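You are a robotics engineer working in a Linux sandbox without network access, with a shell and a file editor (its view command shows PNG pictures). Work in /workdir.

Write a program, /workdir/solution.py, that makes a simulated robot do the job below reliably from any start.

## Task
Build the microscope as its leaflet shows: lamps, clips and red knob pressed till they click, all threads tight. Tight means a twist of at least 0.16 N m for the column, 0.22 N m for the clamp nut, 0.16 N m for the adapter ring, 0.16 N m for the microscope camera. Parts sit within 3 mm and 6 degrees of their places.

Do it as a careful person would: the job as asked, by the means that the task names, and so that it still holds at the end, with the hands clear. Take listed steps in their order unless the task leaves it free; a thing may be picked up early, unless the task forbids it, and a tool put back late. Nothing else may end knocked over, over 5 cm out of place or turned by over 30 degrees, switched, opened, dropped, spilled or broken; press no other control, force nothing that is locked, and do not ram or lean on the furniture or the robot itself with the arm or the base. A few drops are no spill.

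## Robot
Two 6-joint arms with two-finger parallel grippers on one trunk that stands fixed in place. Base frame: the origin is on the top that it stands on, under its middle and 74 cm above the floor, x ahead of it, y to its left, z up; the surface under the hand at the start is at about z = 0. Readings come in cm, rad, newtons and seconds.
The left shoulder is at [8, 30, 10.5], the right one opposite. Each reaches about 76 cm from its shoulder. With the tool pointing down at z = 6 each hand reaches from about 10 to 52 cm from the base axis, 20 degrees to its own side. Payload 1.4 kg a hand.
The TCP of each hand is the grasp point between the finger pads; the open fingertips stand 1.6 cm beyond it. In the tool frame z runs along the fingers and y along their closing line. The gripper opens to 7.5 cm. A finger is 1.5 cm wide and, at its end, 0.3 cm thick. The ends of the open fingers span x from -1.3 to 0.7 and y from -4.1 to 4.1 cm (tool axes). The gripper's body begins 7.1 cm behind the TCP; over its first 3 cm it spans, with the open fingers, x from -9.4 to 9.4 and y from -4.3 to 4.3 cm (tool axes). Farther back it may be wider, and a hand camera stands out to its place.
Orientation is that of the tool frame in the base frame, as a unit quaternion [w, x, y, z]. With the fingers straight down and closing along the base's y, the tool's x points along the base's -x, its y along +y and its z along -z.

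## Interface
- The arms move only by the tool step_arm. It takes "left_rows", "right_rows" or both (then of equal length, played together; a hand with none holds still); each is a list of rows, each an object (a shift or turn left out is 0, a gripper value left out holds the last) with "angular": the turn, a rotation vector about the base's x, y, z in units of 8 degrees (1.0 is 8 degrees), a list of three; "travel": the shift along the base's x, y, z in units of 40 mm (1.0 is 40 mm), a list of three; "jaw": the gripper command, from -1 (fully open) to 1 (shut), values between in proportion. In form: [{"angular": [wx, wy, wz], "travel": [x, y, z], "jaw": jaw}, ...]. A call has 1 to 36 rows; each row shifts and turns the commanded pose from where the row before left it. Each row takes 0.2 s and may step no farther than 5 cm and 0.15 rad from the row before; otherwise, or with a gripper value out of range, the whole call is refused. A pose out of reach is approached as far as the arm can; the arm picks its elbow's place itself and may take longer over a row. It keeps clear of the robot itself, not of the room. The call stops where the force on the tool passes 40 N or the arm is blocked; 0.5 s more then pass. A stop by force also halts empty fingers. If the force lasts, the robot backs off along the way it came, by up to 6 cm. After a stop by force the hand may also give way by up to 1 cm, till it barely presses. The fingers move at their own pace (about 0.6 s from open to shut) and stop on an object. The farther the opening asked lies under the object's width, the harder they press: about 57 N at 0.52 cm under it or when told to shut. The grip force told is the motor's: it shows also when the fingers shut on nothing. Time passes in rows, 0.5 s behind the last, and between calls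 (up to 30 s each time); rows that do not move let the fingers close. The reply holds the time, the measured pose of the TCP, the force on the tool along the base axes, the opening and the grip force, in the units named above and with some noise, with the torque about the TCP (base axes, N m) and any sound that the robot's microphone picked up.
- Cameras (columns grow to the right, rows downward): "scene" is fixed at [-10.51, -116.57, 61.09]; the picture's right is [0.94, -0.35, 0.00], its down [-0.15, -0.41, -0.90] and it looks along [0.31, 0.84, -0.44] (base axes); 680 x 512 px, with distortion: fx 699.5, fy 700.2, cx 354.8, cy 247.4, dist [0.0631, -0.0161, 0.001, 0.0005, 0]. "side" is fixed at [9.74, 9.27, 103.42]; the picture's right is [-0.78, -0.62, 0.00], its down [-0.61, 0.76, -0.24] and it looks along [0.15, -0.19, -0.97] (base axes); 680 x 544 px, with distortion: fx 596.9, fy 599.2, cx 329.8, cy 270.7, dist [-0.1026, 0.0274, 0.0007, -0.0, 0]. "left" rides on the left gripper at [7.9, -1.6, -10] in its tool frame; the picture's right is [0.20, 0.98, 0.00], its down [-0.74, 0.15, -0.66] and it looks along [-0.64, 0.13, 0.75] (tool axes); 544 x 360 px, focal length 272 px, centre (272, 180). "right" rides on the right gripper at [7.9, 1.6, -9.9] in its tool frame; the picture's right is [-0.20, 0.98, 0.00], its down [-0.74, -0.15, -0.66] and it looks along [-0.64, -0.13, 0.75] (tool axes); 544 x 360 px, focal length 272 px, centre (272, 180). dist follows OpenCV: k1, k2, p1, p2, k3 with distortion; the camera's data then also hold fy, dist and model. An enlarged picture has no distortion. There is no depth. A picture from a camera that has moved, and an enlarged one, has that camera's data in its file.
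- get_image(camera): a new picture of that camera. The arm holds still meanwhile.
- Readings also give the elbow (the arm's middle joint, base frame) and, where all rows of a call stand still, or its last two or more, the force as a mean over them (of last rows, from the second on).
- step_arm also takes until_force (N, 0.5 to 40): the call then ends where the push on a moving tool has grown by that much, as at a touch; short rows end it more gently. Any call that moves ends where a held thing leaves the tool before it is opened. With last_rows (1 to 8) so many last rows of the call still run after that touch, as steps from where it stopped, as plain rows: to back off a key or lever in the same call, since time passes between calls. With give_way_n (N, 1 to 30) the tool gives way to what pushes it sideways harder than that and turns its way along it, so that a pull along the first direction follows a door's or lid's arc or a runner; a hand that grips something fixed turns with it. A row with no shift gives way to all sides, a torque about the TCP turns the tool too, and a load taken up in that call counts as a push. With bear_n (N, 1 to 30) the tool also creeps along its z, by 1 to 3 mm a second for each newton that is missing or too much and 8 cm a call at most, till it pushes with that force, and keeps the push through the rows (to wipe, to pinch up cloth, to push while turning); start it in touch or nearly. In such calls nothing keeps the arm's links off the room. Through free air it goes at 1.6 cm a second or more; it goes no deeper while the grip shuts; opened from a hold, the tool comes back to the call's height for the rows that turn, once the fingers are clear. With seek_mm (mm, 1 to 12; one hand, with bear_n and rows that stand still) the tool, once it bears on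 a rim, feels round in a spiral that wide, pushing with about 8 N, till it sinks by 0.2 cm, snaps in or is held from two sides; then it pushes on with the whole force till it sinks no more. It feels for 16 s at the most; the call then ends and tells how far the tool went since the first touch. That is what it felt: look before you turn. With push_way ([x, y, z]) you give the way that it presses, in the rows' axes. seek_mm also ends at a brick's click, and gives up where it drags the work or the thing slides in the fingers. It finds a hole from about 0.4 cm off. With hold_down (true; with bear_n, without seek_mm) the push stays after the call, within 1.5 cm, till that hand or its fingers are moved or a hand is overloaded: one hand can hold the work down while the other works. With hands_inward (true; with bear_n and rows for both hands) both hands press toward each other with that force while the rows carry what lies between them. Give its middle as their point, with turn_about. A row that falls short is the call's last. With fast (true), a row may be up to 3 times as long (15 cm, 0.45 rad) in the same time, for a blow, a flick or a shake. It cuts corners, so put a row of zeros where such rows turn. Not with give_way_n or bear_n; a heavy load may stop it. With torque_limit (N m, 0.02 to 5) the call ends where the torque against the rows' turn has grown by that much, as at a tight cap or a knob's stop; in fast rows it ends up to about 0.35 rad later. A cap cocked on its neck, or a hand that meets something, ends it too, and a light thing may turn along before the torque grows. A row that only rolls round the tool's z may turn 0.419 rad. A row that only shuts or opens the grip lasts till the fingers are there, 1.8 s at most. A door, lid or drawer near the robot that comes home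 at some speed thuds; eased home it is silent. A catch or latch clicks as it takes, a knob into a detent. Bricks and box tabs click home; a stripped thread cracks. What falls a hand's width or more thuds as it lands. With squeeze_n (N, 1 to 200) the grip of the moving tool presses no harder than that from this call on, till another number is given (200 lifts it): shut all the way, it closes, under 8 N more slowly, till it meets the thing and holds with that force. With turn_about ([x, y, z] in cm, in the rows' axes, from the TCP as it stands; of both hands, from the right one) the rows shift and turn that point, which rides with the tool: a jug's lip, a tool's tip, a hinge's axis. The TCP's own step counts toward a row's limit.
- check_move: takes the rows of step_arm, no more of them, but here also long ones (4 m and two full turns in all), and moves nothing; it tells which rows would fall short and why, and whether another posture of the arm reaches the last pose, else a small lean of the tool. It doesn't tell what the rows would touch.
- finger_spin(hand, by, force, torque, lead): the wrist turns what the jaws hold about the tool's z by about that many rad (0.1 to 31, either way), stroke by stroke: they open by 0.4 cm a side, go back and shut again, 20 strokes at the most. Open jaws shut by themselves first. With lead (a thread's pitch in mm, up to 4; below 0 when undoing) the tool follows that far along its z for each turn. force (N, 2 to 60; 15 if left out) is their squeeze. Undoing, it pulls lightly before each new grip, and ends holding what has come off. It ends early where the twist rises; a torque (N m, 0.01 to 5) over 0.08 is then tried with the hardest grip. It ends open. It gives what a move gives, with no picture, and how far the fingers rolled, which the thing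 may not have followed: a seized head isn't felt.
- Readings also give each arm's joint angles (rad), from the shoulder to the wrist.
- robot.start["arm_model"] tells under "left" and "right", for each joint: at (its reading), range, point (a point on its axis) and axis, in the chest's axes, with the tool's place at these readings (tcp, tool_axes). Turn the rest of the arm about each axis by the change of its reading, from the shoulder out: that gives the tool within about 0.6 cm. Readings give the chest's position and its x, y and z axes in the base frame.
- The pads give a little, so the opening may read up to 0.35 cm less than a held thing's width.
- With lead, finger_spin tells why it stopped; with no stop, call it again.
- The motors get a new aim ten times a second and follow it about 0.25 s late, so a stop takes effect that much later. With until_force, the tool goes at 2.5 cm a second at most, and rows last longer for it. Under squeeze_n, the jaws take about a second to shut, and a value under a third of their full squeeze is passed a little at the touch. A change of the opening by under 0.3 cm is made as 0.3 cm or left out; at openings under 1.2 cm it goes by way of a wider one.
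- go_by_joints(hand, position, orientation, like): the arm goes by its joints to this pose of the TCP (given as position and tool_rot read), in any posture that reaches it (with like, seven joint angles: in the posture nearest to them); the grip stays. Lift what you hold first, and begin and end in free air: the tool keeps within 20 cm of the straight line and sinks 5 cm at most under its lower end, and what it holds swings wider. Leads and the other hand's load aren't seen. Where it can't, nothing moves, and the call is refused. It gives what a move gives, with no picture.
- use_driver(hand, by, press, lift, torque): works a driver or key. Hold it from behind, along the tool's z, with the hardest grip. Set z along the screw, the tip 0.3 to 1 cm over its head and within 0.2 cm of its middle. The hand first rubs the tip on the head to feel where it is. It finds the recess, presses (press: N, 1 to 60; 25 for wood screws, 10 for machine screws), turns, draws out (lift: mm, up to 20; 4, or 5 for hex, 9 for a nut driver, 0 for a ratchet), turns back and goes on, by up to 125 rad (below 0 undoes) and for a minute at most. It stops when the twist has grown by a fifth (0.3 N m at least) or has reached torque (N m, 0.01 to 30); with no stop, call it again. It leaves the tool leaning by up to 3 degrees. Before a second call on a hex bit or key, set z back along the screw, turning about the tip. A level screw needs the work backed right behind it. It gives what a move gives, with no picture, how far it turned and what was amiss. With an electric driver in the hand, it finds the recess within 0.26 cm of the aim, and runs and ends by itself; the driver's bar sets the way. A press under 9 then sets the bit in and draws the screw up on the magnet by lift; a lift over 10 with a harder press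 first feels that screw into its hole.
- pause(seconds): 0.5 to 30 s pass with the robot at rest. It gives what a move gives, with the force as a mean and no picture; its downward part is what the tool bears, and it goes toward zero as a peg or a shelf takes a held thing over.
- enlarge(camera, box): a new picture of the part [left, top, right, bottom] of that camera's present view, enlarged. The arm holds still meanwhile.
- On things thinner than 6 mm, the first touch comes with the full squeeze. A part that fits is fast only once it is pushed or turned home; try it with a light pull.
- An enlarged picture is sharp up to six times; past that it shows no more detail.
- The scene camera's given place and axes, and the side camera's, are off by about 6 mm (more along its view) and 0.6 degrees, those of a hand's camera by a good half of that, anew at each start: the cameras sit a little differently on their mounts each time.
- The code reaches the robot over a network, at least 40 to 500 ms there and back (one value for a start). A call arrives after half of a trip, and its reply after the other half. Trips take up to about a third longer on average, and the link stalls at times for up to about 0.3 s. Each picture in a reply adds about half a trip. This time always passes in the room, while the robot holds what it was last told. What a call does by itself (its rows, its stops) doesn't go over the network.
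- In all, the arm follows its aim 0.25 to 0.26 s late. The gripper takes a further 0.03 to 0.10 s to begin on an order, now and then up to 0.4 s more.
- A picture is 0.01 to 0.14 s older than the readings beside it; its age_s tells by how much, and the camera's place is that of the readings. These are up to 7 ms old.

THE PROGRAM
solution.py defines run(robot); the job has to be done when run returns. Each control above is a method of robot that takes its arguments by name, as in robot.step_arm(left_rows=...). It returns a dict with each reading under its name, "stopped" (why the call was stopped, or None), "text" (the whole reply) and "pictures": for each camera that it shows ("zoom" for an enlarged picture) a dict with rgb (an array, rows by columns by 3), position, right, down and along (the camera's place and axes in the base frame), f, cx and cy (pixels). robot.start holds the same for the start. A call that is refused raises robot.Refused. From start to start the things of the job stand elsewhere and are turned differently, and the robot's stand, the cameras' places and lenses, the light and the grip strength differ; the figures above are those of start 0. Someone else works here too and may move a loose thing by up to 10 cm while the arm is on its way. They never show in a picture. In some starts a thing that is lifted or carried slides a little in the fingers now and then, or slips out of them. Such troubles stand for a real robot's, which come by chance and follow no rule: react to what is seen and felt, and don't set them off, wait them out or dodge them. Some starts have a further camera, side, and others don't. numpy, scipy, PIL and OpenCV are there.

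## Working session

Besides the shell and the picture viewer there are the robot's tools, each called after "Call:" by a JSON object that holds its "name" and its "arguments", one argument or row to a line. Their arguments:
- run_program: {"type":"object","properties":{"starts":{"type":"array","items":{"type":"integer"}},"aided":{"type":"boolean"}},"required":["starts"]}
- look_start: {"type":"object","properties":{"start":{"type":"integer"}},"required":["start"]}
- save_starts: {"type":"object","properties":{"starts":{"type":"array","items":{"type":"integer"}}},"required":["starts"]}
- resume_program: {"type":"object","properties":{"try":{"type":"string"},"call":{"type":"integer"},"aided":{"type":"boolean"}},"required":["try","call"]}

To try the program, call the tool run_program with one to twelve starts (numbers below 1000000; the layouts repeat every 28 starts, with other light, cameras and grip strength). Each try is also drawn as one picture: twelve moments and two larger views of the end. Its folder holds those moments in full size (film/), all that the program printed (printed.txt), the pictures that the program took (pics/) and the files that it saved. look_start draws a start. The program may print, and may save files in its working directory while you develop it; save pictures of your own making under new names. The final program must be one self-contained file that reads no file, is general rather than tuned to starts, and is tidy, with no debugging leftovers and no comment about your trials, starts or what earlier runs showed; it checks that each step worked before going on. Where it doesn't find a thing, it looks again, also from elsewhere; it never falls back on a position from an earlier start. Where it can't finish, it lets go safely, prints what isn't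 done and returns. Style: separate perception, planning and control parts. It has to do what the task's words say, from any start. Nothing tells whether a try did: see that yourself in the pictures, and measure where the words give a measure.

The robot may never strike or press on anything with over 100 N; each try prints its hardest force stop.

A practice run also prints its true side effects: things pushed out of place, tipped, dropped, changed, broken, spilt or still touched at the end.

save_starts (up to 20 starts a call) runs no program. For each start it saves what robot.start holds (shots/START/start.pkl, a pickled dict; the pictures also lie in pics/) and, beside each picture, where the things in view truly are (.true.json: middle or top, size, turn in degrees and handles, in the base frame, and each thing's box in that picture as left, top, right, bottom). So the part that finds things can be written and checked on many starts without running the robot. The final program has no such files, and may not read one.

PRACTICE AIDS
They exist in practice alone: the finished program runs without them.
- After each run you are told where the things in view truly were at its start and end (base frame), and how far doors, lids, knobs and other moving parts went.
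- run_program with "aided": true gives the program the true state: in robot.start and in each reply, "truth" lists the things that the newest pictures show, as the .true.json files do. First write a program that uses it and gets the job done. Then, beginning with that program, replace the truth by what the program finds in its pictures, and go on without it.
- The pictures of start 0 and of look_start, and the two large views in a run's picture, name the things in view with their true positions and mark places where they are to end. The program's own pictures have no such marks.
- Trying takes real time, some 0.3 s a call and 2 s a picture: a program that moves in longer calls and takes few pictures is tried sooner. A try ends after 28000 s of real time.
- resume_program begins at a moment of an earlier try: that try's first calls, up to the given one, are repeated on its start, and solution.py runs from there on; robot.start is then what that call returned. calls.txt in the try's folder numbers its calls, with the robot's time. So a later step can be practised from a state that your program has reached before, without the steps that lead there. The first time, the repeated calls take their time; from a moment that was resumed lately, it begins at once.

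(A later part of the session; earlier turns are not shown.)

```bash
cd /workdir; cat src/i_control.py src/j_crew.py
```

```text
from h_grasp import *

# =====================================================================================
# Control: the arms' moves.  Poses are true ones and are turned into readings here.
# =====================================================================================

STIFFNESS = np.array([80.0, 80.0, 80.0, 10.0, 10.0, 10.0])
MOST_TRIM = np.array([0.9, 0.9, 1.3, 0.05, 0.05, 0.05])


def offset(a, b):
    """Shift and turn from pose b to pose a, along the base's axes."""
    return np.r_[a[:3, 3] - b[:3, 3], rotvec(a[:3, :3] @ b[:3, :3].T)]


def row(a, b):
    return {"travel": ((b[:3, 3] - a[:3, 3]) / 4).tolist(),
            "angular": (rotvec(b[:3, :3] @ a[:3, :3].T) / (8 * DEG)).tolist()}


def in_steps(poses, step, turn):
    """The poses, filled in so that each lies within a step and a turn of the one before."""
    fine = poses[:1]
    for a, b in zip(poses, poses[1:]):
        distance, angle = gap(a, b)
        count = int(max(distance / step, angle / min(turn, 0.145))) + 1
        fine += [blend(a, b, (i + 1) / count) for i in range(count)]
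    return fine


class Arm:
    """The joints are springs: aim is the pose that they pull toward, trim makes up for their friction."""

    def __init__(self, robot, belief, hand):
        self.robot, self.belief, self.hand, self.error = robot, belief, hand, belief.errors[hand]
        self.reply, self.clicks = None, 0
        self.read(robot.start)
        self.aim, self.trim, self.weight = self.reading, np.zeros(6), 0.0

    def read(self, reply):
        self.reply = reply
        self.clicks += bool(re.search(r"heard:.*(snap|click)", reply["text"]))
        for hand in SIDE:
            if hand + "_joint angles" in reply:
                self.belief.read_joints(hand, np.delete(reply[hand + "_joint angles"], 2))
                self.belief.opening[hand] = float(np.clip(reply[hand + "_finger_gap"], 0, OPEN))

    @property
    def joints(self):
        return self.error.true_joints()

    @property
    def tool(self):
        return self.belief.place(self.hand)

    @property
    def reading(self):
        return chain(self.hand, self.error.q)[0]

    @property
    def force(self):
        return np.array(self.reply.get(self.hand + "_mean force", self.reply[self.hand + "_ft_force"]))

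    def twist(self, about):
        """The torque (N m) that resists a clockwise turn about an upright axis through a point."""
        return self.reply[self.hand + "_ft_torque"][2] + np.cross(self.tool[:3, 3] - about, self.reply[self.hand + "_ft_force"])[2] / 100

    def aim_for(self, q, push=0.0):
        """The aim that brings the arm to a posture and has it push straight down there (N)."""
        q = self.error.read_joints(q) + (push - self.weight) * weight_torques(self.hand, q) / STIFFNESS
        aim = chain(self.hand, q)[0]
        trimmed = joints_for(self.hand, pose(aim[:3, 3] + self.trim[:3], rot(self.trim[3:]) @ aim[:3, :3]))
        return chain(self.hand, np.clip(q if trimmed is None else trimmed, JOINT_LOW + 0.005, JOINT_HIGH - 0.005))[0]

    def send(self, aims, step=4.8, turn=0.145, rest=0, opening=None, **options):
        """Set the fingers and lead the aim through some poses; tells why the arm was stopped, or None."""
        aims = in_steps([self.aim, *aims], step, turn)
        aims = aims[:opening is not None] + aims + aims[-1:] * rest
        for first in range(0, len(aims) - 1, 36):
            some = aims[first:first + 37]
            rows = [row(a, b) for a, b in zip(some, some[1:])]
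            if opening is not None and first == 0:
                rows[0] = {"jaw": float(1 - 2 * opening / OPEN)}
            try:
                self.read(self.robot.step_arm(**{self.hand + "_rows": rows}, **options))
            except self.robot.Refused as refusal:
                return f"the move was refused ({refusal})"
            self.aim = some[-1]
            if self.reply["stopped"]:
                self.aim, self.trim = self.reading, np.zeros(6)
                return self.reply["stopped"]
            short = re.search(r"out of reach.*?row (\d+): (.*?); short by ([\d.]+) cm and ([\d.]+) rad", self.reply["text"])
            if short:
                last, asked = some[int(short[1]) - 1:int(short[1]) + 1]
                distance, angle = gap(last, asked)
                self.aim = blend(asked, last, min(1, (float(short[3]) + 20 * float(short[4])) / (distance + 20 * angle + 1e-6)))
                return short[2]
        return None

    def follow(self, path, room, body):
        """Go along a path of postures, slowly where there is little room."""
        aims, pace, self.trim = [], 0.8, np.zeros(6)
        for a, b in zip(path, path[1:]):
            length, s = room.sweep(a, b, body), 0.0
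            turn = sum(gap(*[chain(self.hand, a + t * (b - a))[0] for t in ts])[1] for ts in ((0, 0.5), (0.5, 1)))
            while s < 1:
                clear = room.clearance(a + s * (b - a), body, 4.0)
                pace = np.clip(min(pace + 1.0, 0.7 + 0.9 * clear, 1.0 + 0.6 * (1 - s) * length), 0.8, 4.0)
                s = min(1.0, s + min(pace / length, 0.12 / (turn + 1e-6)))
                aims.append(self.aim_for(a + s * (b - a)))
        return self.send(aims)

    def go(self, goal, room, rounds=3):
        """Go to a posture by a free path.  Where an empty hand comes to rest tells where the robot truly aims."""
        body = room.body()
        stopped = self.follow(room.path(self.joints, goal, body, rounds), room, body)
        if stopped:
            raise (NoWay if "other arm" in stopped else Trouble)(f"the {self.hand} arm was stopped on its way: {stopped}")
        if not self.belief.held(self.hand):
            self.aim = blend(self.aim, self.reading, 0.5)

    def posture(self, tool):
        q = joints_for(self.hand, tool)
        if q is None:
            raise Trouble(f"out of the {self.hand} arm's reach")
        return q

    def line(self, *tools, step=1.0, push=0.0, **options):
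        """Go straight through some tool poses."""
        stopped = self.send([self.aim_for(self.posture(tool), push) for tool in tools], step, 0.08 * step, **options)
        if stopped:
            raise Trouble(f"the {self.hand} hand was stopped: {stopped}")

    def correct(self, tool, gain=0.9):
        """Aim beyond a pose by as much as friction has kept the arm from it."""
        self.trim = np.zeros(6)
        trim = offset(self.aim, self.aim_for(self.joints)) - (1 - gain) * offset(tool, self.tool)
        self.trim = np.clip(trim, -MOST_TRIM, MOST_TRIM)
        self.line(tool, step=0.7)

    def relax(self):
        """Stop pushing and bearing, and stay."""
        self.weight, self.trim = 0.0, np.zeros(6)
        self.send([self.aim_for(self.joints)], step=1.2)

    def wiggle(self, tool, radius, push):
        circle = [radius * np.array([np.cos(a), np.sin(a), 0]) for a in np.arange(13) * np.pi / 3]
        self.line(*[shifted(tool, by) for by in circle], tool, push=push, rest=1)

    def settle(self, tool, within=0.1, tries=3, skew=0.8 * DEG):
        self.line(tool, step=0.7)
        for _ in range(tries):
            distance, angle = gap(self.tool, tool)
            if distance > within or angle > skew:
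                self.correct(tool)

    def bear(self, q, start, end):
        """Raise or lower the downward push that the arm makes in a posture."""
        pushes = np.linspace(start, end, 2 + int(abs(end - start) / 2.5))[1:]
        return self.send([self.aim_for(q, push) for push in pushes], rest=3)

    def open(self, opening):
        if abs(opening - self.belief.opening[self.hand]) > 0.15:
            self.send([], opening=opening)

    def shut(self, force=200):
        self.send([], opening=0, squeeze_n=force)
        return self.belief.opening[self.hand]
from i_control import *

# =====================================================================================
# Control, part 2: the two arms together, getting about and looking.
# =====================================================================================

TRAY_ZONE = Shape(box((31, 50), (-43, -22), (9, 21), BLACK))
SURVEY = (("left", (33, -9), 1.0), ("left", (38, 12), 1.0), ("left", (20, 8), 1.0), ("left", (22, 26), 1.0),
          ("left", (30, -8), 0.6), ("right", (33, -13), 1.0), ("right", (32, -27), 1.0), ("right", (34, -42), 1.0))
SHOW = np.array([1, 1, 1, 57.3, 57.3, 57.3])


def log(*words):
    pass


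def checkpoint(*words):
    pass


class Missing(Trouble):
    """A thing that is not where it was thought to be."""

    def __init__(self, name):
        super().__init__(f"the {name} is not where it should be")
        self.name = name


def rest_postures(hand):
    """Postures that are out of the way, swung out farther and farther."""
    tool = pose(arm_foot(hand) + (19, 5 * SIDE[hand], 21), tool_turn(15 * DEG * SIDE[hand], 24 * DEG))
    return [joints_for(hand, turned(tool, EZ * SIDE[hand] * angle * DEG, arm_foot(hand))) for angle in (0, 25, 50, 75)]


def points_of(name, place, heights=(-np.inf, np.inf)):
    """Some points on a part, between two heights on it."""
    skin = shape_of(name).skin(1.0)
    skin = skin[(skin[:, 2] > heights[0]) & (skin[:, 2] < heights[1])]
    return apply(place, skin[thinned(len(skin), 60)])


class Crew:
    def __init__(self, robot, belief=None):
        self.belief = belief or Belief()
        self.eyes = Eyes(robot, self.belief)
        self.arms = {hand: Arm(robot, self.belief, hand) for hand in SIDE}
        self.sought = {name: (laid_out(name), KIT_AREA) for name in ON_TABLE}
        self.swept, self.busy, self.bench = [], set(), None

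    def room(self, hand, extra=(), **options):
        """The hand keeps above whatever has not been found."""
        belief = self.belief
        unseen = [rider for name in self.sought for rider in (name, *belief.riders(name)) if belief.parent[rider] != "tray"]
        floor = max([min(belief.place(name)[2, 3] * (name not in self.sought), 23) + min(height_of(name), 9.7) for name in unseen], default=0)
        if "tray" in self.sought:
            floor, extra = max(floor, 9.7), [*extra, (TRAY_ZONE, np.eye(4))]
        return Room(self.belief, hand, extra=extra, floor=floor, **options)

    def may_move(self, hand):
        return hand not in self.busy and not self.belief.held(hand)

    def rise(self, arm):
        """Up from the start pose, straight at first, leaning out as the wrist needs it."""
        tool = arm.tool
        across = np.cross(EZ, unit((tool[:3, 3] - arm_foot(arm.hand)) * (1, 1, 0)))
        stages = [(tool[2, 3] + 2.5, 3), (18, 13)] + [(25.5, 29)] * (arm.hand == "right")
        raised = [(shifted(tool, EZ * (z - tool[2, 3])), lean) for z, lean in stages]
        arm.line(*[turned(t, -across * lean * DEG, t[:3, 3]) for t, lean in raised], step=1.5)

    def park(self, hand, stops=(None,)):
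        """Rest an arm well away from some postures of the other one."""
        def apart(q):
            return min(5.0, *[arms_apart(self.belief, {hand: q, OTHER[hand]: stop}) for stop in stops])

        self.arms[hand].go(max(rest_postures(hand), key=apart), self.room(hand))

    def go(self, hand, q, later=()):
        """Move one arm, and first the other one out of its way, also for the tool poses that come later."""
        arm, other = self.arms[hand], OTHER[hand]
        stops = [q] + [arm.posture(tool) for tool in later]
        if self.may_move(other) and any(arms_apart(self.belief, {hand: s, other: None}) < 4.5 for s in stops):
            self.park(other, stops)
        try:
            arm.go(q, self.room(hand))
        except NoWay:
            if self.may_move(other):
                self.park(other, [*stops, *np.linspace(arm.joints, q, 3)])
            arm.go(q, self.room(hand, apart=2.5))

    def keep_free(self, hand, tools):
        """Keep the other arm out of the space that this one is about to use."""
        arm = self.arms[hand]
        self.swept = [thing for tool in tools for thing in self.belief.arm_things(hand, arm.posture(tool))]

    def withdraw(self, hand, extra=()):
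        """Draw a hand straight away from whatever it is close to."""
        arm, room = self.arms[hand], self.room(hand, extra, apart=0.5)
        if room.clearance(arm.joints, room.body()) < 1.2:
            away = way_out(room, arm.tool, room.body())
            arm.line(shifted(arm.tool, -2.5 * arm.tool[:3, 2]) if away is None else away)

    # ---------------------------------------------------------------- finding things

    def view_from(self, hand, points, distance, dislike, things=()):
        """Go to the best viewpoint for some points that the arm can get to."""
        arm, room = self.arms[hand], self.room(hand, swept=self.swept, apart=4.0)
        for _, q in zip(range(10), viewpoints(room, points, distance, dislike, things)):
            try:
                if effort(q, arm.joints) > 3:
                    arm.go(q, self.room(hand), 1)
                return
            except NoWay:
                log("no way to the viewpoint")

    def look_at(self, spot, distance, steepness, hand, sure=0.6):
        """Look for things round a spot on the table."""
        other = OTHER[hand]
        if self.may_move(other) and np.linalg.norm(self.arms[other].tool[:2, 3] - spot[:2]) < 22:
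            self.park(other)
        self.view_from(hand, [spot], distance, lambda way: 4 * abs(steepness - way[2]))
        self.look_round(hand, sure)

    def look_round(self, hand, sure=0.6):
        view = self.eyes.picture(hand)
        self.eyes.measure_fingers(view)
        self.eyes.measure_all(view)
        for name, (poses, area) in list(self.sought.items()):
            if name == "base" or self.belief.knows("base"):
                if self.eyes.search(view, name, poses, area, 0.47 if name == "tray" else sure):
                    log("found", name, untwist(self.belief.place(name)) * SHOW)
                    del self.sought[name]
                    if self.belief.riders(name):
                        self.eyes.measure_all(view)

    def survey(self):
        for arm in self.arms.values():
            if arm.tool[2, 3] < 17:
                self.rise(arm)
        for hand, spot, steepness in SURVEY:
            self.look_at(np.array([*spot, 0]), 30, steepness, hand)
        for name in ON_TABLE:
            self.find(name)
        self.bench = np.array([self.belief.place(name)[:2, 3] for name in self.belief.names()])

    def free_spots(self, name):
        """Spots on the part of the table where the kit was laid out, those between a part and the base first."""
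        edges = ConvexHull(self.bench).equations
        spots = np.mgrid[16:45:4, -30:27:4].reshape(2, -1).T
        spots = spots[(spots @ edges[:, :2].T + edges[:, 2]).max(1) < 0]
        return spots[np.argsort(np.linalg.norm(spots - 0.5 * self.belief.place(name)[:2, 3] - (13, -3), axis=1))]

    def find(self, name):
        """Look for a thing that is not known: first where there is a hint of it, then all over the table."""
        spots = [np.array([x, y, 0]) for y in (24, 8, -8, -24, -40) for x in (22, 38)]
        followed, steepness = [], cycle((0.8, 0.95, 0.65))
        for sure in (0.6, 0.53, 0.47):
            left = list(spots)
            while left and not self.belief.knows(name):
                spot = self.eyes.hints.pop(name, (0, None))[1]
                if spot is None or sum(np.linalg.norm(spot - old) < 3 for old in followed) >= 2:
                    spot = left.pop(0)
                followed.append(spot)
                log("looking for", name, spot)
                self.look_at(spot, 22 + shape_of(name).reach, next(steepness), "left" if spot[1] > -5 else "right", sure)
            followed = []
        if not self.belief.knows(name):
            raise Trouble(f"the {name} is not to be found")

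    def find_again(self, name):
        """Look for a thing that has been moved or has fallen, first round the place where it was."""
        was = apply(self.belief.place(name), shape_of(name).middle) * (1, 1, 0)
        self.belief.forget(name)
        self.sought[name], self.eyes.hints[name] = (any_way(name), TABLE_AREA), (0.3, was)
        self.look_round(min(SIDE, key=lambda hand: np.linalg.norm(self.arms[hand].tool[:3, 3] - was)))
        self.find(name)

    # ---------------------------------------------------------------- measuring things

    def survey_site(self, hand, name, points):
        """A picture enlarged round some points, in which the parts in place, but for one, have been measured."""
        belief, view = self.belief, self.eyes.close_up(hand, points)
        for other in belief.names():
            if other != name and belief.root(other) == "base":
                self.eyes.measure(view, other, 0.6)
        return view

    def inspect(self, hand, name, points):
        view = self.survey_site(hand, name, points)
        fit = self.eyes.measure(view, name, 0.55)
        return fit.sound or fit.count > 60 and self.eyes.measure_widely(view, name)

    def confirm(self, name, hand):
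        """Whether a thing is about where it should be, as seen by a hand's camera that is brought to look."""
        points = points_of(name, self.belief.place(name))
        if self.sees(hand, name, points) < 0.5 and self.may_move(hand):
            self.watch(hand, name, points, height=0.7)
        return self.inspect(hand, name, points)

    def sees(self, hand, name, points):
        """The share of some points on a part that a hand's camera sees from where it is."""
        belief = self.belief
        eye, local = belief.place(hand + " eye")[:3, 3], apply(inv(belief.place(hand + " eye")), points)
        inside = (np.abs(FOCAL * local[:, :2]) < PICTURE / 2 * local[:, 2:]).all(1) & (local[:, 2] < 32)
        things = belief.things([name]) + belief.hand_things(hand) + belief.arm_things(OTHER[hand])
        return inside.mean() * share_seen(eye, points, things)

    def watch(self, hand, name, points, tried=None, height=0.4):
        """Bring a hand's camera to see some points across the other camera's line of sight, from a side not tried."""
        belief, middle, tried = self.belief, np.mean(points, axis=0), [] if tried is None else tried
        first = unit(belief.place(OTHER[hand] + " eye")[:3, 3] - middle)

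        def dislike(way):
            return 3 * (way @ first) ** 2 + 2 * abs(way[2] - height) + sum(15 * max(0, way @ old - 0.8) for old in tried)

        self.view_from(hand, points, 20, dislike, belief.things([name]) + belief.arm_things(OTHER[hand]))
        tried.append(unit(belief.place(hand + " eye")[:3, 3] - middle))
        self.eyes.measure_all(self.eyes.picture(hand))
```

```bash
cd /workdir; cat src/k_job.py
```

```text
from j_crew import *

# =====================================================================================
# The job, part 1: taking a part and bringing it home.
# =====================================================================================


class Load:
    """A part in a hand.  yaw is how it is to stand on its seat, and slide the height at which it is let go."""

    def __init__(self, belief, name, taking):
        self.belief, self.name, self.part = belief, name, PARTS[name]
        self.planned, self.hand, self.grip = taking, taking.hand, taking.grip
        self.yaw = self.slide = 0.0
        self.clicks_before = np.inf

    @property
    def hold(self):
        return inv(self.belief.place(self.name)) @ self.belief.place(self.hand)

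    def taking(self):
        """The hold as it has turned out."""
        taking = copy(self.planned)
        taking.hold = self.hold
        return taking

    def seat(self, z=0.0):
        return seat_of(self.belief, self.name, z, self.yaw)

    def tool(self, z=0.0):
        return self.seat(z) @ self.hold

    def miss(self):
        return untwist(inv(self.seat()) @ self.belief.place(self.name))

    def swung(self, z):
        """The tool pose that gives the part a height and its yaw, and leaves the rest to what guides it."""
        miss, tool = self.miss(), self.belief.place(self.hand)
        return shifted(turned(tool, -EZ * miss[5], self.belief.place(self.name)[:3, 3]), EZ * (z - miss[2]))


class Handler(Crew):
    def __init__(self, robot, belief=None):
        super().__init__(robot, belief)
        self.load, self.steadied, self.clicked, self.screwed, self.clamped = None, None, set(), set(), False
        self.holds_used = {name: [] for name in PARTS}

    def planner(self, name):
        return Planner(self.belief, name, self.holds_used[name])

    # ---------------------------------------------------------------- taking

    def hover(self, name, choices):
        """Bring an open hand near a part for the best hold that can be come at; tells the hold and the way back."""
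        for _, taking in choices:
            hand, tool = taking.hand, self.belief.place(name) @ taking.hold
            above = way_out(self.room(hand, other_arm=not self.may_move(OTHER[hand])), tool, taking.body)
            if above is not None:
                self.holds_used[name].append((hand, tool))
                self.arms[hand].open(taking.grip.opening)
                self.go(hand, self.arms[hand].posture(above), [tool])
                log("TAKE", name, hand, taking.lean / DEG, taking.heading / DEG, taking.grip.tip, taking.grip.at)
                return taking, above[:3, 3] - tool[:3, 3]
        raise NoWay(f"no way to take the {name}")

    def close_on(self, name, choices, squeeze=200):
        """Shut a hand on a part where it is."""
        belief = self.belief
        taking, back = self.hover(name, choices)
        arm, root = self.arms[taking.hand], belief.root(name)
        if root not in SIDE:
            belief.loosen(root, in_plane(belief.place(root), 0.2, 1.0))
        if belief.parent[name] in (None, "tray"):
            belief.loosen(name, in_plane(belief.place(name), 0.15, 4 * shows_yaw(name)))
        self.eyes.measure_all(self.eyes.picture(arm.hand))
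        seen = self.inspect(arm.hand, name, points_of(name, belief.place(name)))
        if not seen and not self.confirm(name, OTHER[arm.hand]):
            raise Missing(name)
        arm.line(shifted(belief.place(name) @ taking.hold, 0.5 * back))
        self.inspect(arm.hand, name, points_of(name, belief.place(name)))
        arm.settle(belief.place(name) @ taking.hold, 0.12)
        log("at grasp", untwist(inv(belief.place(name) @ taking.hold) @ arm.tool) * SHOW)
        self.shut_on(name, taking, squeeze)
        return taking

    def shut_on(self, name, taking, squeeze):
        arm = self.arms[taking.hand]
        width = arm.shut(squeeze)
        log("width", width, taking.grip.width)
        if abs(width + 0.1 - taking.grip.width) > 0.37:
            arm.open(taking.grip.opening)
            raise Trouble(f"the {name} is not between the fingers as it should be")

    def grasp(self, name, choices):
        belief, taking = self.belief, self.close_on(name, choices)
        fingers, grip = taking.hand + " fingers", taking.grip
        local = inv(belief.place(fingers)) @ belief.place(name)
        middle = apply(local, grip.middle)
        belief.put(name, shifted(local, -EY * middle[1]), spread(0.12, (2.5, 2.5, 5 * shows_yaw(name))), fingers)
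        self.load = Load(belief, name, taking)
        return self.load

    def pick_up(self, name, choices):
        load = self.grasp(name, choices)
        arm = self.arms[load.hand]
        arm.weight = load.part.weight
        arm.line(shifted(arm.tool, EZ * (load.part.lift + 2.0)), step=0.6)
        seen = self.inspect(arm.hand, name, points_of(name, self.belief.place(name)))
        log("in hand", seen, untwist(load.planned.hold @ self.belief.local[name]) * SHOW, "force", arm.force)

    def open_up(self, load, local, doubt, parent):
        """Let go of a part, which then is expected at some place on a parent, and draw the hand away."""
        arm, was = self.arms[load.hand], (shape_of(load.name), self.belief.place(load.name))
        arm.relax()
        arm.open(load.grip.ajar)
        self.belief.put(load.name, local, doubt, parent)
        self.load, self.swept = None, []
        self.withdraw(load.hand, [was])

    # ---------------------------------------------------------------- changing the hold

    def put_aside(self, load, place):
        arm, name = self.arms[load.hand], load.name
        self.go(load.hand, arm.posture(shifted(place @ load.hold, 3 * EZ)), [place @ load.hold])
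        self.remeasure(load, points_of(name, place), [load.hand])
        arm.settle(shifted(place @ load.hold, 0.6 * EZ), 0.2)
        arm.line(shifted(place @ load.hold, -0.3 * EZ), step=0.3, rest=1)
        there = self.belief.place(name)
        log("aside", untwist(inv(place) @ there) * SHOW)
        there = upright(*there[:2, 3], 0, yaw_of(there))
        self.open_up(load, there, in_plane(there, 0.4, 4), None)
        if not self.confirm(name, load.hand):
            raise Missing(name)

    def hand_over(self, load, place, taker):
        giver = self.arms[load.hand]
        self.go(load.hand, giver.posture(place @ load.hold))
        self.remeasure(load, points_of(load.name, place), [load.hand])
        self.grasp(load.name, [(0, taker)])
        self.arms[taker.hand].weight, giver.weight = load.part.weight, 0.0
        giver.open(load.grip.opening)
        self.withdraw(load.hand)
        self.park(load.hand)

    def fetch(self, name):
        """Get a part into a hold in which it can be put home; tells how to put it."""
        for _ in range(5):
            planner, load = self.planner(name), self.load
            if load is None:
                self.pick_up(name, planner.first_holds(self.free_spots(name)))
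                continue
            ways = puttings(planner.without[load.hand], name, load.grip, load.hold)
            if ways:
                return ways[0]
            for _, way in planner.detours([(0.0, load.taking())], self.free_spots(name))[:1]:
                log("DETOUR", way.place[:3, 3], yaw_of(way.place) / DEG, way.taker and way.taker.lean / DEG)
                if way.taker:
                    self.hand_over(load, way.place, way.taker)
                else:
                    self.put_aside(load, way.place)
        raise NoWay(f"no hold in which the {name} can be put home")

    # ---------------------------------------------------------------- bringing home

    def remeasure(self, load, points, hands=None, tried=None):
        """Measure afresh how a part sits in the hand after it was carried, with both cameras if need be."""
        belief, name = self.belief, load.name
        belief.loosen(name, spread(0.1, 2.0))
        belief.loosen("base", in_plane(belief.place("base"), 0.1, 0.4))
        points = np.vstack([points, points_of(name, belief.place(name))])
        seen, self.eyes.seen = [], set()
        for hand in hands or (load.hand, OTHER[load.hand]):
            if hand == load.hand:
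                self.eyes.measure_all(self.eyes.picture(hand))
            else:
                self.watch(hand, name, points, tried)
            seen.append(self.inspect(hand, name, points))
            log("remeasured", hand, int(seen[-1]), load.miss() * SHOW)
        if not any(seen):
            raise Missing(name)
        if not hands and "base" not in self.eyes.seen and not self.confirm("base", OTHER[load.hand]):
            raise Missing("base")

    def check(self, load):
        """Measure a held part against what it goes onto."""
        points = np.vstack([points_of(load.name, self.belief.place(load.name)), load.seat(load.miss()[2] - 1.5)[:3, 3]])
        if not any([self.inspect(hand, load.name, points) for hand in SIDE]):
            self.remeasure(load, points)

    def bring(self, load, putting):
        arm, part = self.arms[load.hand], load.part
        load.yaw, load.slide = putting.yaw, putting.slide
        stops = [load.tool(z) for z in np.linspace(part.depth + 1.2, load.slide, 4)]
        self.go(load.hand, arm.posture(stops[0]), stops[1:])
        self.keep_free(load.hand, stops + [shifted(stops[-1], -5 * EZ)] * (part.joint == "click"))
        self.remeasure(load, points_of(load.name, load.seat(part.depth - part.lead)))

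    def align(self, load, height):
        arm = self.arms[load.hand]
        arm.line(load.tool(height), step=0.7)
        for _ in range(3):
            self.check(load)
            for _ in range(3):
                if np.hypot(*load.miss()[:2]) > 0.08 or np.linalg.norm(load.miss()[3:]) > 0.8 * DEG:
                    arm.correct(load.tool(height))
            log("aligned", load.miss() * SHOW)
            if np.hypot(*load.miss()[:2]) < 0.12:
                break

    def sink(self, load, height, enough, step, shake=0.3):
        """Lower a held part to a height, and shake it gently if it stops short of enough."""
        arm = self.arms[load.hand]
        arm.line(load.tool(height), step=step)
        log("lowered", height, load.miss() * SHOW, arm.force)
        if load.miss()[2] > enough:
            arm.line(load.tool(height), push=3, rest=2)
            log("nudged", load.miss() * SHOW, arm.force)
        if load.miss()[2] > enough:
            arm.wiggle(load.tool(load.miss()[2] - 0.3), shake, 3)
            log("wiggled", load.miss() * SHOW, arm.force)
        return load.miss()[2] <= enough

    def enter(self, load, end):
        """Start a held part into its fit, which it is to follow down to some height."""
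        arm, part = self.arms[load.hand], load.part
        gate = part.depth - part.lead
        if part.lead:
            arm.settle(load.tool(part.depth + 0.45), 0.2)
        tried = []
        for shake in (0.3, 0.45, 0.6):
            self.align(load, gate + 0.45)
            if self.sink(load, max(end, gate - 0.9), max(end + 0.2, gate - 0.5), 0.25, shake):
                return
            arm.line(load.tool(gate + 0.8), step=0.5)
            self.remeasure(load, points_of(load.name, load.seat(gate)), tried=tried)
        raise Trouble(f"the {load.name} doesn't go in")

    def slide_down(self, load, end):
        start = load.miss()[2]
        for height in np.linspace(start, end, 2 + int(abs(start - end) / 2))[1:]:
            if not self.sink(load, height, height + 0.35, 0.5):
                break

    def square_up(self, load):
        """Turn a part that is guided by its fit to its yaw."""
        arm, height = self.arms[load.hand], min(load.miss()[2], load.slide)
        for _ in range(4):
            self.check(load)
            log("squaring", load.miss() * SHOW)
            if abs(load.miss()[5]) < 0.5 * load.part.play:
                break
            arm.relax()
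            arm.settle(load.swung(height), 0.15, 4, 0.3 * load.part.play)

    def has_clicked(self, load):
        if self.arms[load.hand].clicks > load.clicks_before:
            self.clicked.add(load.name)
        return load.name in self.clicked

    def press(self, load):
        """Push harder and harder until the part clicks, or the arm bends too much for the push to be straight."""
        arm = self.arms[load.hand]
        q, start, last = arm.posture(load.swung(load.miss()[2])), load.miss(), 0
        for push in (10, 15, 20, 24, 28, 31, 34, 37):
            stopped, last = arm.bear(q, last, push), push
            log("push", push, arm.force, load.miss() * SHOW, self.has_clicked(load), stopped)
            if stopped or self.has_clicked(load) or np.hypot(*(load.miss() - start)[:2]) > 0.6:
                break
        arm.send([arm.aim_for(q)], step=1.0, rest=2)
        self.has_clicked(load)

    def set_home(self, load):
        """Take a part that is in its fit the rest of the way, and let it go."""
        part = load.part
        if part.joint == "loose" and load.miss()[2] > load.slide + 0.15:
            self.slide_down(load, load.slide)
        if not part.any_yaw:
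            self.square_up(load)
        if part.joint == "click" and not self.has_clicked(load):
            self.press(load)
        miss = load.miss()
        rest = self.rest_of(load.name) @ upright(0, 0, part.rest * (part.joint == "thread"), load.yaw + miss[5])
        self.open_up(load, rest, spread((0.1, 0.1, 0.25), (1.5, 1.5, 3 * shows_yaw(load.name))), part.host)
        log("let go", miss * SHOW)
        self.examine(load.name, miss[2])

    def deliver(self, load, putting):
        self.bring(load, putting)
        load.clicks_before = self.arms[load.hand].clicks
        self.enter(load, load.slide if load.part.joint == "loose" else load.part.rest - 0.1)
        self.set_home(load)

    # ---------------------------------------------------------------- holding the work

    def steady(self, name, taking):
        """Take hold of a part on its host and keep it true."""
        load = self.steadied = self.grasp(name, [(0, taking)])
        self.load, load.yaw = None, load.part.any_yaw * load.miss()[5]
        self.remeasure(load, points_of(name, load.seat()))
        self.arms[load.hand].settle(load.tool(), 0.1)
        if not load.part.any_yaw:
            self.square_up(load)
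        if name == "screen bracket":
            self.belief.put("washer", PARTS["washer"].seat, spread(0.06, 1), "base")

    def let_be(self):
        load, self.steadied = self.steadied, None
        if load is not None:
            self.set_down_in_place(load)

    def set_down_in_place(self, load):
        local = load.part.seat @ upright(0, 0, 0, load.yaw + load.miss()[5])
        self.open_up(load, local, spread((0.1, 0.1, 0.15), (2, 2.5, 1.5 * shows_yaw(load.name))), load.part.host)

    # ---------------------------------------------------------------- looking at the work

    def rest_of(self, name):
        return PARTS[name].seat if self.clamped else PARTS[name].seat @ PARTS[name].sag

    def miss_of(self, name):
        """How far a part on its host is from its seat."""
        local = inv(self.rest_of(name)) @ self.belief.local[name]
        return untwist(local @ upright(0, 0, 0, -yaw_of(local) * PARTS[name].any_yaw))

    def allow_creep(self, degrees):
        for name in ARMS:
            if self.belief.parent[name] == "base":
                self.belief.loosen(name, spread(0, np.array([0.25, 0.25, 1]) * degrees))

    def yaw_on_base(self, name):
        """The yaw of a part that looks the same after half a turn."""
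        return wrap(yaw_of(inv(self.belief.place("base")) @ self.belief.place(name)), np.pi)

    def examine(self, name, let_go_at=0.0):
        """Measure a part on its host; it may have stuck anywhere up to the height at which it was let go."""
        belief, tried = self.belief, []
        local, doubt, host = belief.local[name], belief.doubt(name, belief.parent[name]), belief.parent[name]
        guesses = [local @ upright(0, 0, z) for z in (0, *np.arange(let_go_at, 0.9, -1.2))]
        points = np.vstack([points_of(name, belief.place(host) @ guess) for guess in guesses[:2]])
        for attempt in range(4):
            hands = [hand for hand in SIDE if self.sees(hand, name, points) > 0.3]
            if attempt or not hands:
                hands = sorted(SIDE, key=lambda hand: -SIDE[hand] * points[0, 1])[attempt % 2:][:1]
                self.watch(hands[0], name, points, tried, 0.55)
            views = [self.survey_site(hand, name, points) for hand in hands]
            for guess in guesses:
                belief.put(name, guess, doubt, host)
                if any([self.eyes.measure(view, name, 0.62).sound for view in views]) and self.miss_of(name)[2] > -0.35:
                    log("END", name, self.miss_of(name) * SHOW)
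                    return
        raise Missing(name)
```

```bash
cd /workdir; cat src/l_screw.py src/m_build.py
```

```text
from k_job import *

# =====================================================================================
# The job, part 2: threads.
# =====================================================================================


class Screwing:
    """One hand at a part on its thread, turning it stroke by stroke; at is the hand's angle along the stroke."""

    def __init__(self, crew, name):
        self.crew, self.belief, self.name, self.thread = crew, crew.belief, name, PARTS[name].thread
        self.turning = self.prepare(*self.choose())
        self.arm, self.at, self.turned = crew.arms[self.turning.hand], self.turning.length / 2, 0.0
        log("TURN", name, self.arm.hand, self.turning.lean / DEG, self.turning.length / DEG, self.turning.grip.tip)
        self.hover = way_out(crew.room(self.arm.hand), self.arc(self.at)[0], self.turning.body)
        if self.hover is None:
            raise NoWay(f"no way to the {name}")
        self.arm.open(self.turning.grip.round_about)
        crew.go(self.arm.hand, self.arm.posture(self.hover), self.turning.arc(0, self.turning.length)[::3])
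        crew.eyes.measure_all(crew.eyes.picture(self.arm.hand))
        if not self.look() and not crew.confirm(name, OTHER[self.arm.hand]):
            raise Missing(name)
        self.arm.line(self.arc(self.at)[0])

    def choose(self):
        """How one hand is to turn the part, and how the other one is to hold what would turn along."""
        belief, name, drags = self.belief, self.name, self.thread.drags
        ways = [way for _, way in steadied_turnings(belief, name)] if drags else [(t, None) for t in turnings(belief, name)]
        for turning, taking in ways[:25]:
            stops = [(turning, turning.tool(turning.length / 2, 0.1))]
            stops += [(taking, belief.place(drags) @ taking.hold)] if drags else []
            if all(way_out(self.crew.room(way.hand, other_arm=False), tool, way.body) is not None for way, tool in stops):
                return turning, taking
        raise NoWay(f"no way to turn the {name}")

    def prepare(self, turning, taking):
        if taking:
            self.crew.steady(self.thread.drags, taking)
        return turning

    @property
    def height(self):
        return self.crew.miss_of(self.name)[2]

    def arc(self, end):
        return self.turning.arc(self.at, end, self.height)[1:]

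    def look(self):
        foot = points_of(self.name, self.belief.place(self.name) @ upright(0, 0, -1), (-1, 5.5))
        return self.crew.inspect(self.arm.hand, self.name, foot)

    def square(self, angle):
        """The first angle from a given one on at which the fingers meet the part's faces squarely."""
        if is_round(self.name):
            return angle
        yaw = yaw_of(inv(PARTS[self.name].seat) @ self.belief.local[self.name])
        return angle + (self.turning.first - angle - yaw + 3 * DEG) % (np.pi / 2) - 3 * DEG

    def reach_back(self, start):
        """Swing the open hand to where the next stroke can begin."""
        for opening in (self.turning.grip.round_about, None):
            goal = self.square(start)
            if opening or abs(goal - self.at) > 2 * DEG:
                self.arm.line(*self.arc(goal), step=1.9, opening=opening)
                self.at = goal
                self.look()

    def turn(self, end, squeeze):
        """Grip the part if need be, and turn it; tells the twist at the end, or None if the fingers came off."""
        arm, belief, angle = self.arm, self.belief, end - self.at
        grip = dict(opening=0, squeeze_n=squeeze) if belief.opening[arm.hand] > self.turning.grip.width + 0.4 else {}
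        try:
            arm.line(*self.arc(end), push=2, step=1.9, rest=1, **grip)
            twist = np.sign(angle) * arm.twist(belief.place(self.name)[:3, 3])
        except Trouble:
            twist, short = None, rotvec(arm.tool @ inv(self.turning.tool(end)))[2]
            end, angle = end - short, angle - short
        self.at, self.turned = end, self.turned + max(angle, 0.1)
        belief.local[self.name] = belief.local[self.name] @ upright(0, 0, 0, -angle)
        belief.loosen(self.name, spread((0.008, 0.008, 0.04 * abs(angle)), (0.2, 0.2, 5 * shows_yaw(self.name))))
        belief.loosen("base", in_plane(belief.place("base"), 0.01, 0.05, 0, 0))
        self.crew.allow_creep(0.35)
        log("turn", angle / DEG, twist, arm.force, self.height, belief.opening[arm.hand])
        return twist

    def stroke(self, squeeze, most=np.inf):
        """One stroke, in short pieces near the seat; tells the twist at its end."""
        self.reach_back(max(0, (self.turning.length - most) / 2) if is_round(self.name) else 0)
        end = min(self.turning.length, self.at + most)
        for angle in np.linspace(self.at, end, 2 + int((end - self.at) / (36 * DEG)) * (self.height < 0.17))[1:]:
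            twist = self.turn(angle, squeeze)
            if twist is None or twist > 0.24:
                break
        return twist or 0.0

    def run_down(self, height, turns=9.0):
        """Turn till the part is down to a height or meets with a twist; tells whether it came to that."""
        goal = self.turned + 2 * np.pi * turns
        while self.turned < goal:
            if self.height < height or self.stroke(self.thread.squeeze) > 0.24:
                return True
        return False

    def tighten(self):
        """Turn on till a fresh grip, too, meets with more than the twist that is asked for and the arm's own friction."""
        squeeze = self.thread.squeeze
        for _ in range(8):
            if not self.run_down(-np.inf):
                raise Trouble(f"the {self.name} turns without getting tight")
            twist = self.stroke(squeeze, 25 * DEG)
            if twist > self.thread.tight + 0.2:
                return
            squeeze = min(squeeze * (1.25 if twist > 0.2 else 1), 200)
        raise Trouble(f"the {self.name} doesn't get tight")

    def back_off(self, angle):
        length = self.turning.length
        for _ in range(int(np.ceil(angle / length))):
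            self.reach_back(length if is_round(self.name) else length - np.pi / 2)
            self.turn(0, 200)

    def leave(self):
        self.arm.line(*self.arc(self.turning.length / 2), step=1.9, opening=self.turning.grip.round_about)
        self.look()
        self.arm.line(self.hover)
        self.crew.let_be()


class Ratchet(Screwing):
    """A hand at the camera, whose lens lies loosely in its arm.

    While the other hand holds the lens, a turn of the camera draws both threads between them tight; while it doesn't,
    all three parts turn together."""

    def prepare(self, turning, taking):
        self.pinch, self.holder = taking, self.crew.arms[taking.hand]
        self.low = turning.whole.first - turning.first
        self.high = self.low + turning.length
        log("RATCHET", self.low / DEG, self.high / DEG, taking.lean / DEG, taking.heading / DEG)
        return turning.whole

    def pull(self):
        """One stroke against the held lens, in short pieces; tells the greatest twist."""
        most = 0.0
        for angle in np.linspace(self.low, self.high, 2 + int((self.high - self.low) / (10 * DEG)))[1:]:
            twist = self.turn(angle, self.thread.squeeze)
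            most = max(most, twist or 0.0)
            if twist is None or most > self.thread.tight + 0.2:
                break
        self.arm.relax()
        return most

    def tighten(self):
        """Pull till two strokes running meet with more than the twist asked for and the arm's own friction."""
        crew, squeeze, twists = self.crew, self.thread.squeeze, []
        self.reach_back(max(0, self.low - np.pi / 2))
        self.turn(self.low, squeeze)
        crew.busy.add(self.arm.hand)
        crew.close_on(self.thread.drags, [(0, self.pinch)], squeeze)
        while len(twists) < 8:
            twists.append(self.pull())
            self.holder.open(self.pinch.grip.ajar)
            if len(twists) > 1 and min(twists[-2:]) > self.thread.tight + 0.2:
                return self.dismiss_holder()
            self.turn(self.low, squeeze)
            squeeze *= 1.2 if 0.2 < twists[-1] <= self.thread.tight + 0.2 else 1
            crew.shut_on(self.thread.drags, self.pinch, squeeze)
        raise Trouble(f"the {self.name} doesn't get tight")

    def dismiss_holder(self):
        self.holder.relax()
        self.holder.open(self.pinch.grip.opening)
        self.crew.withdraw(self.holder.hand)
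        self.crew.park(self.holder.hand, [self.arm.posture(tool) for tool in self.turning.arc(0, self.turning.length)[::3]])
        self.crew.busy.clear()

    def face_front(self):
        """Turn the camera till it is square with the base."""
        for _ in range(6):
            self.reach_back(0)
            askew = self.crew.yaw_on_base(self.name)
            log("askew", askew / DEG)
            if abs(askew) < 1.5 * DEG:
                break
            self.turn(min((self.at + askew + 4 * DEG) % np.pi - 4 * DEG, self.turning.length), self.thread.squeeze)
from l_screw import *

# =====================================================================================
# The job, part 3: the order of things, and what to do when a step has not come off.
# =====================================================================================


class Builder(Handler):
    def __init__(self, robot, belief=None):
        super().__init__(robot, belief)
        self.done, self.nut_eased = [], False

    def build(self):
        self.persist(self.survey)
        for name in PARTS:
            self.persist(self.install, name)
            self.done.append(name)
            checkpoint(self, name)
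        self.persist(self.stand_back)

    def install(self, name):
        for thing in ("base", name):
            self.find(self.belief.root(thing))
        self.allow_settling()
        if self.belief.parent[name] != PARTS[name].host:
            putting = self.fetch(name)
            self.deliver(self.load, putting)
        self.finish(name)

    def finish(self, name):
        """Do what is left to do with a part that is on its host."""
        if PARTS[name].thread and name not in self.screwed:
            {"column": self.screw, "nut": self.clamp, "adapter": self.run_on, "camera": self.ratchet}[name](name)
            self.screwed.add(name)
        for _ in range(3):
            if not self.is_home(name):
                self.set_right(name)
        if not self.is_home(name):
            raise Trouble(f"the {name} is not home")
        self.settle_down(name)
        if name == "nut":
            self.true_arms()
        elif name in ("camera", "monitor"):
            self.secure()

    def stand_back(self):
        for hand in SIDE:
            self.park(hand)

    # ---------------------------------------------------------------- parts on their hosts

    def is_home(self, name):
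        part, miss = PARTS[name], self.miss_of(name)
        play = part.play + 0.45 * DEG * self.clamped
        return miss[2] < 0.25 and abs(miss[5]) < play and (part.joint != "click" or name in self.clicked)

    def set_right(self, name):
        """Take hold of a part on its host again, to turn it, lower it or press it home."""
        log("REDO", name)
        load = self.grasp(name, self.planner(name).in_place()[:25])
        load.yaw, load.clicks_before = load.part.any_yaw * load.miss()[5], self.arms[load.hand].clicks
        self.keep_free(load.hand, [self.arms[load.hand].tool, load.tool()])
        self.remeasure(load, points_of(name, load.seat()))
        self.set_home(load)

    def settle_down(self, name):
        """Take a part to be on its seat, turned as it was last seen."""
        local = self.rest_of(name) @ upright(0, 0, 0, yaw_of(inv(PARTS[name].seat) @ self.belief.local[name]))
        self.belief.put(name, local, spread((0.04, 0.04, 0.06), (0.7, 0.7, shows_yaw(name))), PARTS[name].host)

    def allow_settling(self):
        """Parts that lie loosely on the microscope may have shifted a little."""
        for name in self.done:
            if PARTS[name].joint == "loose":
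                self.belief.loosen(name, spread(0.02, (0.4, 0.4, 0.6 * shows_yaw(name))))

    # ---------------------------------------------------------------- threads

    def screw(self, name):
        screwing = Screwing(self, name)
        screwing.tighten()
        screwing.leave()

    def clamp(self, name):
        self.screw(name)
        self.clamped, self.nut_eased = True, False
        for clamped in (*ARMS, "washer"):
            self.settle_down(clamped)

    def run_on(self, name):
        """Run the adapter down till the lens turns along; it is drawn tight together with the camera."""
        screwing = Screwing(self, name)
        screwing.run_down(-0.05, 4.3)
        screwing.leave()

    def ratchet(self, name):
        ratchet = Ratchet(self, name)
        ratchet.run_down(-0.05, 4.3 if self.miss_of(name)[2] > 0.1 else 1.5)
        ratchet.tighten()
        ratchet.face_front()
        ratchet.leave()

    # ---------------------------------------------------------------- the three arms on the column

    def arms_askew(self):
        """Measure the arms against the base from the front; tells those that are turned too far, the worst first."""
        belief = self.belief
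        self.allow_creep(2.0)
        points = np.vstack([points_of(name, belief.place(name))[::3] for name in ("base", "column", *ARMS)])
        for aside in (0.45, 1.4):
            for hand in SIDE:
                front = belief.place("base")[:3, :3] @ unit((-aside * SIDE[hand], -1, 0.9))
                self.view_from(hand, points, 28, lambda way: 5 * np.linalg.norm(way - front), belief.arm_things(OTHER[hand]))
                self.survey_site(hand, None, points)
            log("ARMS", *[self.miss_of(name)[2:] * SHOW[2:] for name in ARMS], np.sqrt([belief.doubt(name, "base")[5, 5] for name in ARMS]) / DEG)
            if max(belief.doubt(name, "base")[5, 5] for name in ARMS) < (0.45 * DEG) ** 2:
                break
        return sorted([name for name in ARMS if not self.is_home(name)], key=lambda name: -abs(self.miss_of(name)[5]))

    def true_arms(self):
        """The arms creep round the column when they are worked on, even under the nut."""
        for _ in range(5):
            askew = self.arms_askew()
            if not askew:
                return
            self.nut_eased |= self.miss_of(askew[0])[5] < 0
            self.set_right(askew[0])
        raise Trouble(f"the {askew[0]} doesn't stay true")

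    def secure(self):
        """Turning an arm back may ease the nut, and tightening the nut drags the arms along."""
        for _ in range(2):
            self.true_arms()
            if not self.nut_eased:
                return
            self.clamp("nut")
        self.true_arms()

    # ---------------------------------------------------------------- when a step has not come off

    def free_load(self, load):
        """Draw a held part out of its fit, or tell that it has left the hand."""
        arm = self.arms[load.hand]
        if abs(arm.shut() + 0.15 - load.grip.width) > 0.6:
            self.load, arm.weight = None, 0.0
            return False
        miss = load.miss()
        if load.name in self.done or self.has_clicked(load):
            self.set_down_in_place(load)
        elif np.hypot(*miss[:2]) < 1.5 and miss[2] < load.part.depth + 0.5:
            arm.line(load.swung(load.part.depth + 1.2), step=0.5)
        return True

    def clear_hands(self):
        self.swept, self.busy = [], set()
        self.let_be()
        for hand, arm in self.arms.items():
            if not self.belief.held(hand):
                arm.relax()
                if arm.reply.get(hand + "_finger_force", 0) > 5:
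                    arm.open(min(self.belief.opening[hand] + 1.2, OPEN))
                self.withdraw(hand)

    def recover(self, trouble):
        """Get the hands clear and the belief right again."""
        belief, load = self.belief, self.load
        missing = trouble.name if isinstance(trouble, Missing) else None
        if load is not None and not self.free_load(load):
            missing = load.name
            belief.hang(missing, None)
        self.clear_hands()
        if missing and belief.root(missing) not in SIDE:
            root = belief.root(missing)
            hand = min(SIDE, key=lambda hand: np.linalg.norm(self.arms[hand].tool[:3, 3] - belief.place(root)[:3, 3]))
            self.find_again(missing if root == missing or self.confirm(root, hand) else root)

    def persist(self, step, *arguments):
        last = None
        for _ in range(8):
            try:
                if last:
                    self.recover(last)
                return step(*arguments)
            except Trouble as trouble:
                log("TROUBLE", trouble)
                checkpoint(self, "trouble")
                last = trouble
        raise last

    def lay_down(self):
        """Put whatever is in a hand on a free spot of the table."""
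        if self.load is not None and self.free_load(self.load) and self.load is not None:
            for _, way in self.planner(self.load.name).resting_places(self.load.taking(), self.free_spots(self.load.name))[:1]:
                self.put_aside(self.load, way.place)

    def give_up(self, trouble):
        for step in (self.lay_down, self.clear_hands, self.stand_back):
            with suppress(Trouble):
                step()
        print(f"Stopped: {trouble}. Not done: {', '.join(name for name in PARTS if name not in self.done) or 'standing back'}.")


def run(robot):
    builder = Builder(robot)
    try:
        builder.build()
        print("The microscope is built.")
    except Trouble as trouble:
        builder.give_up(trouble)
```

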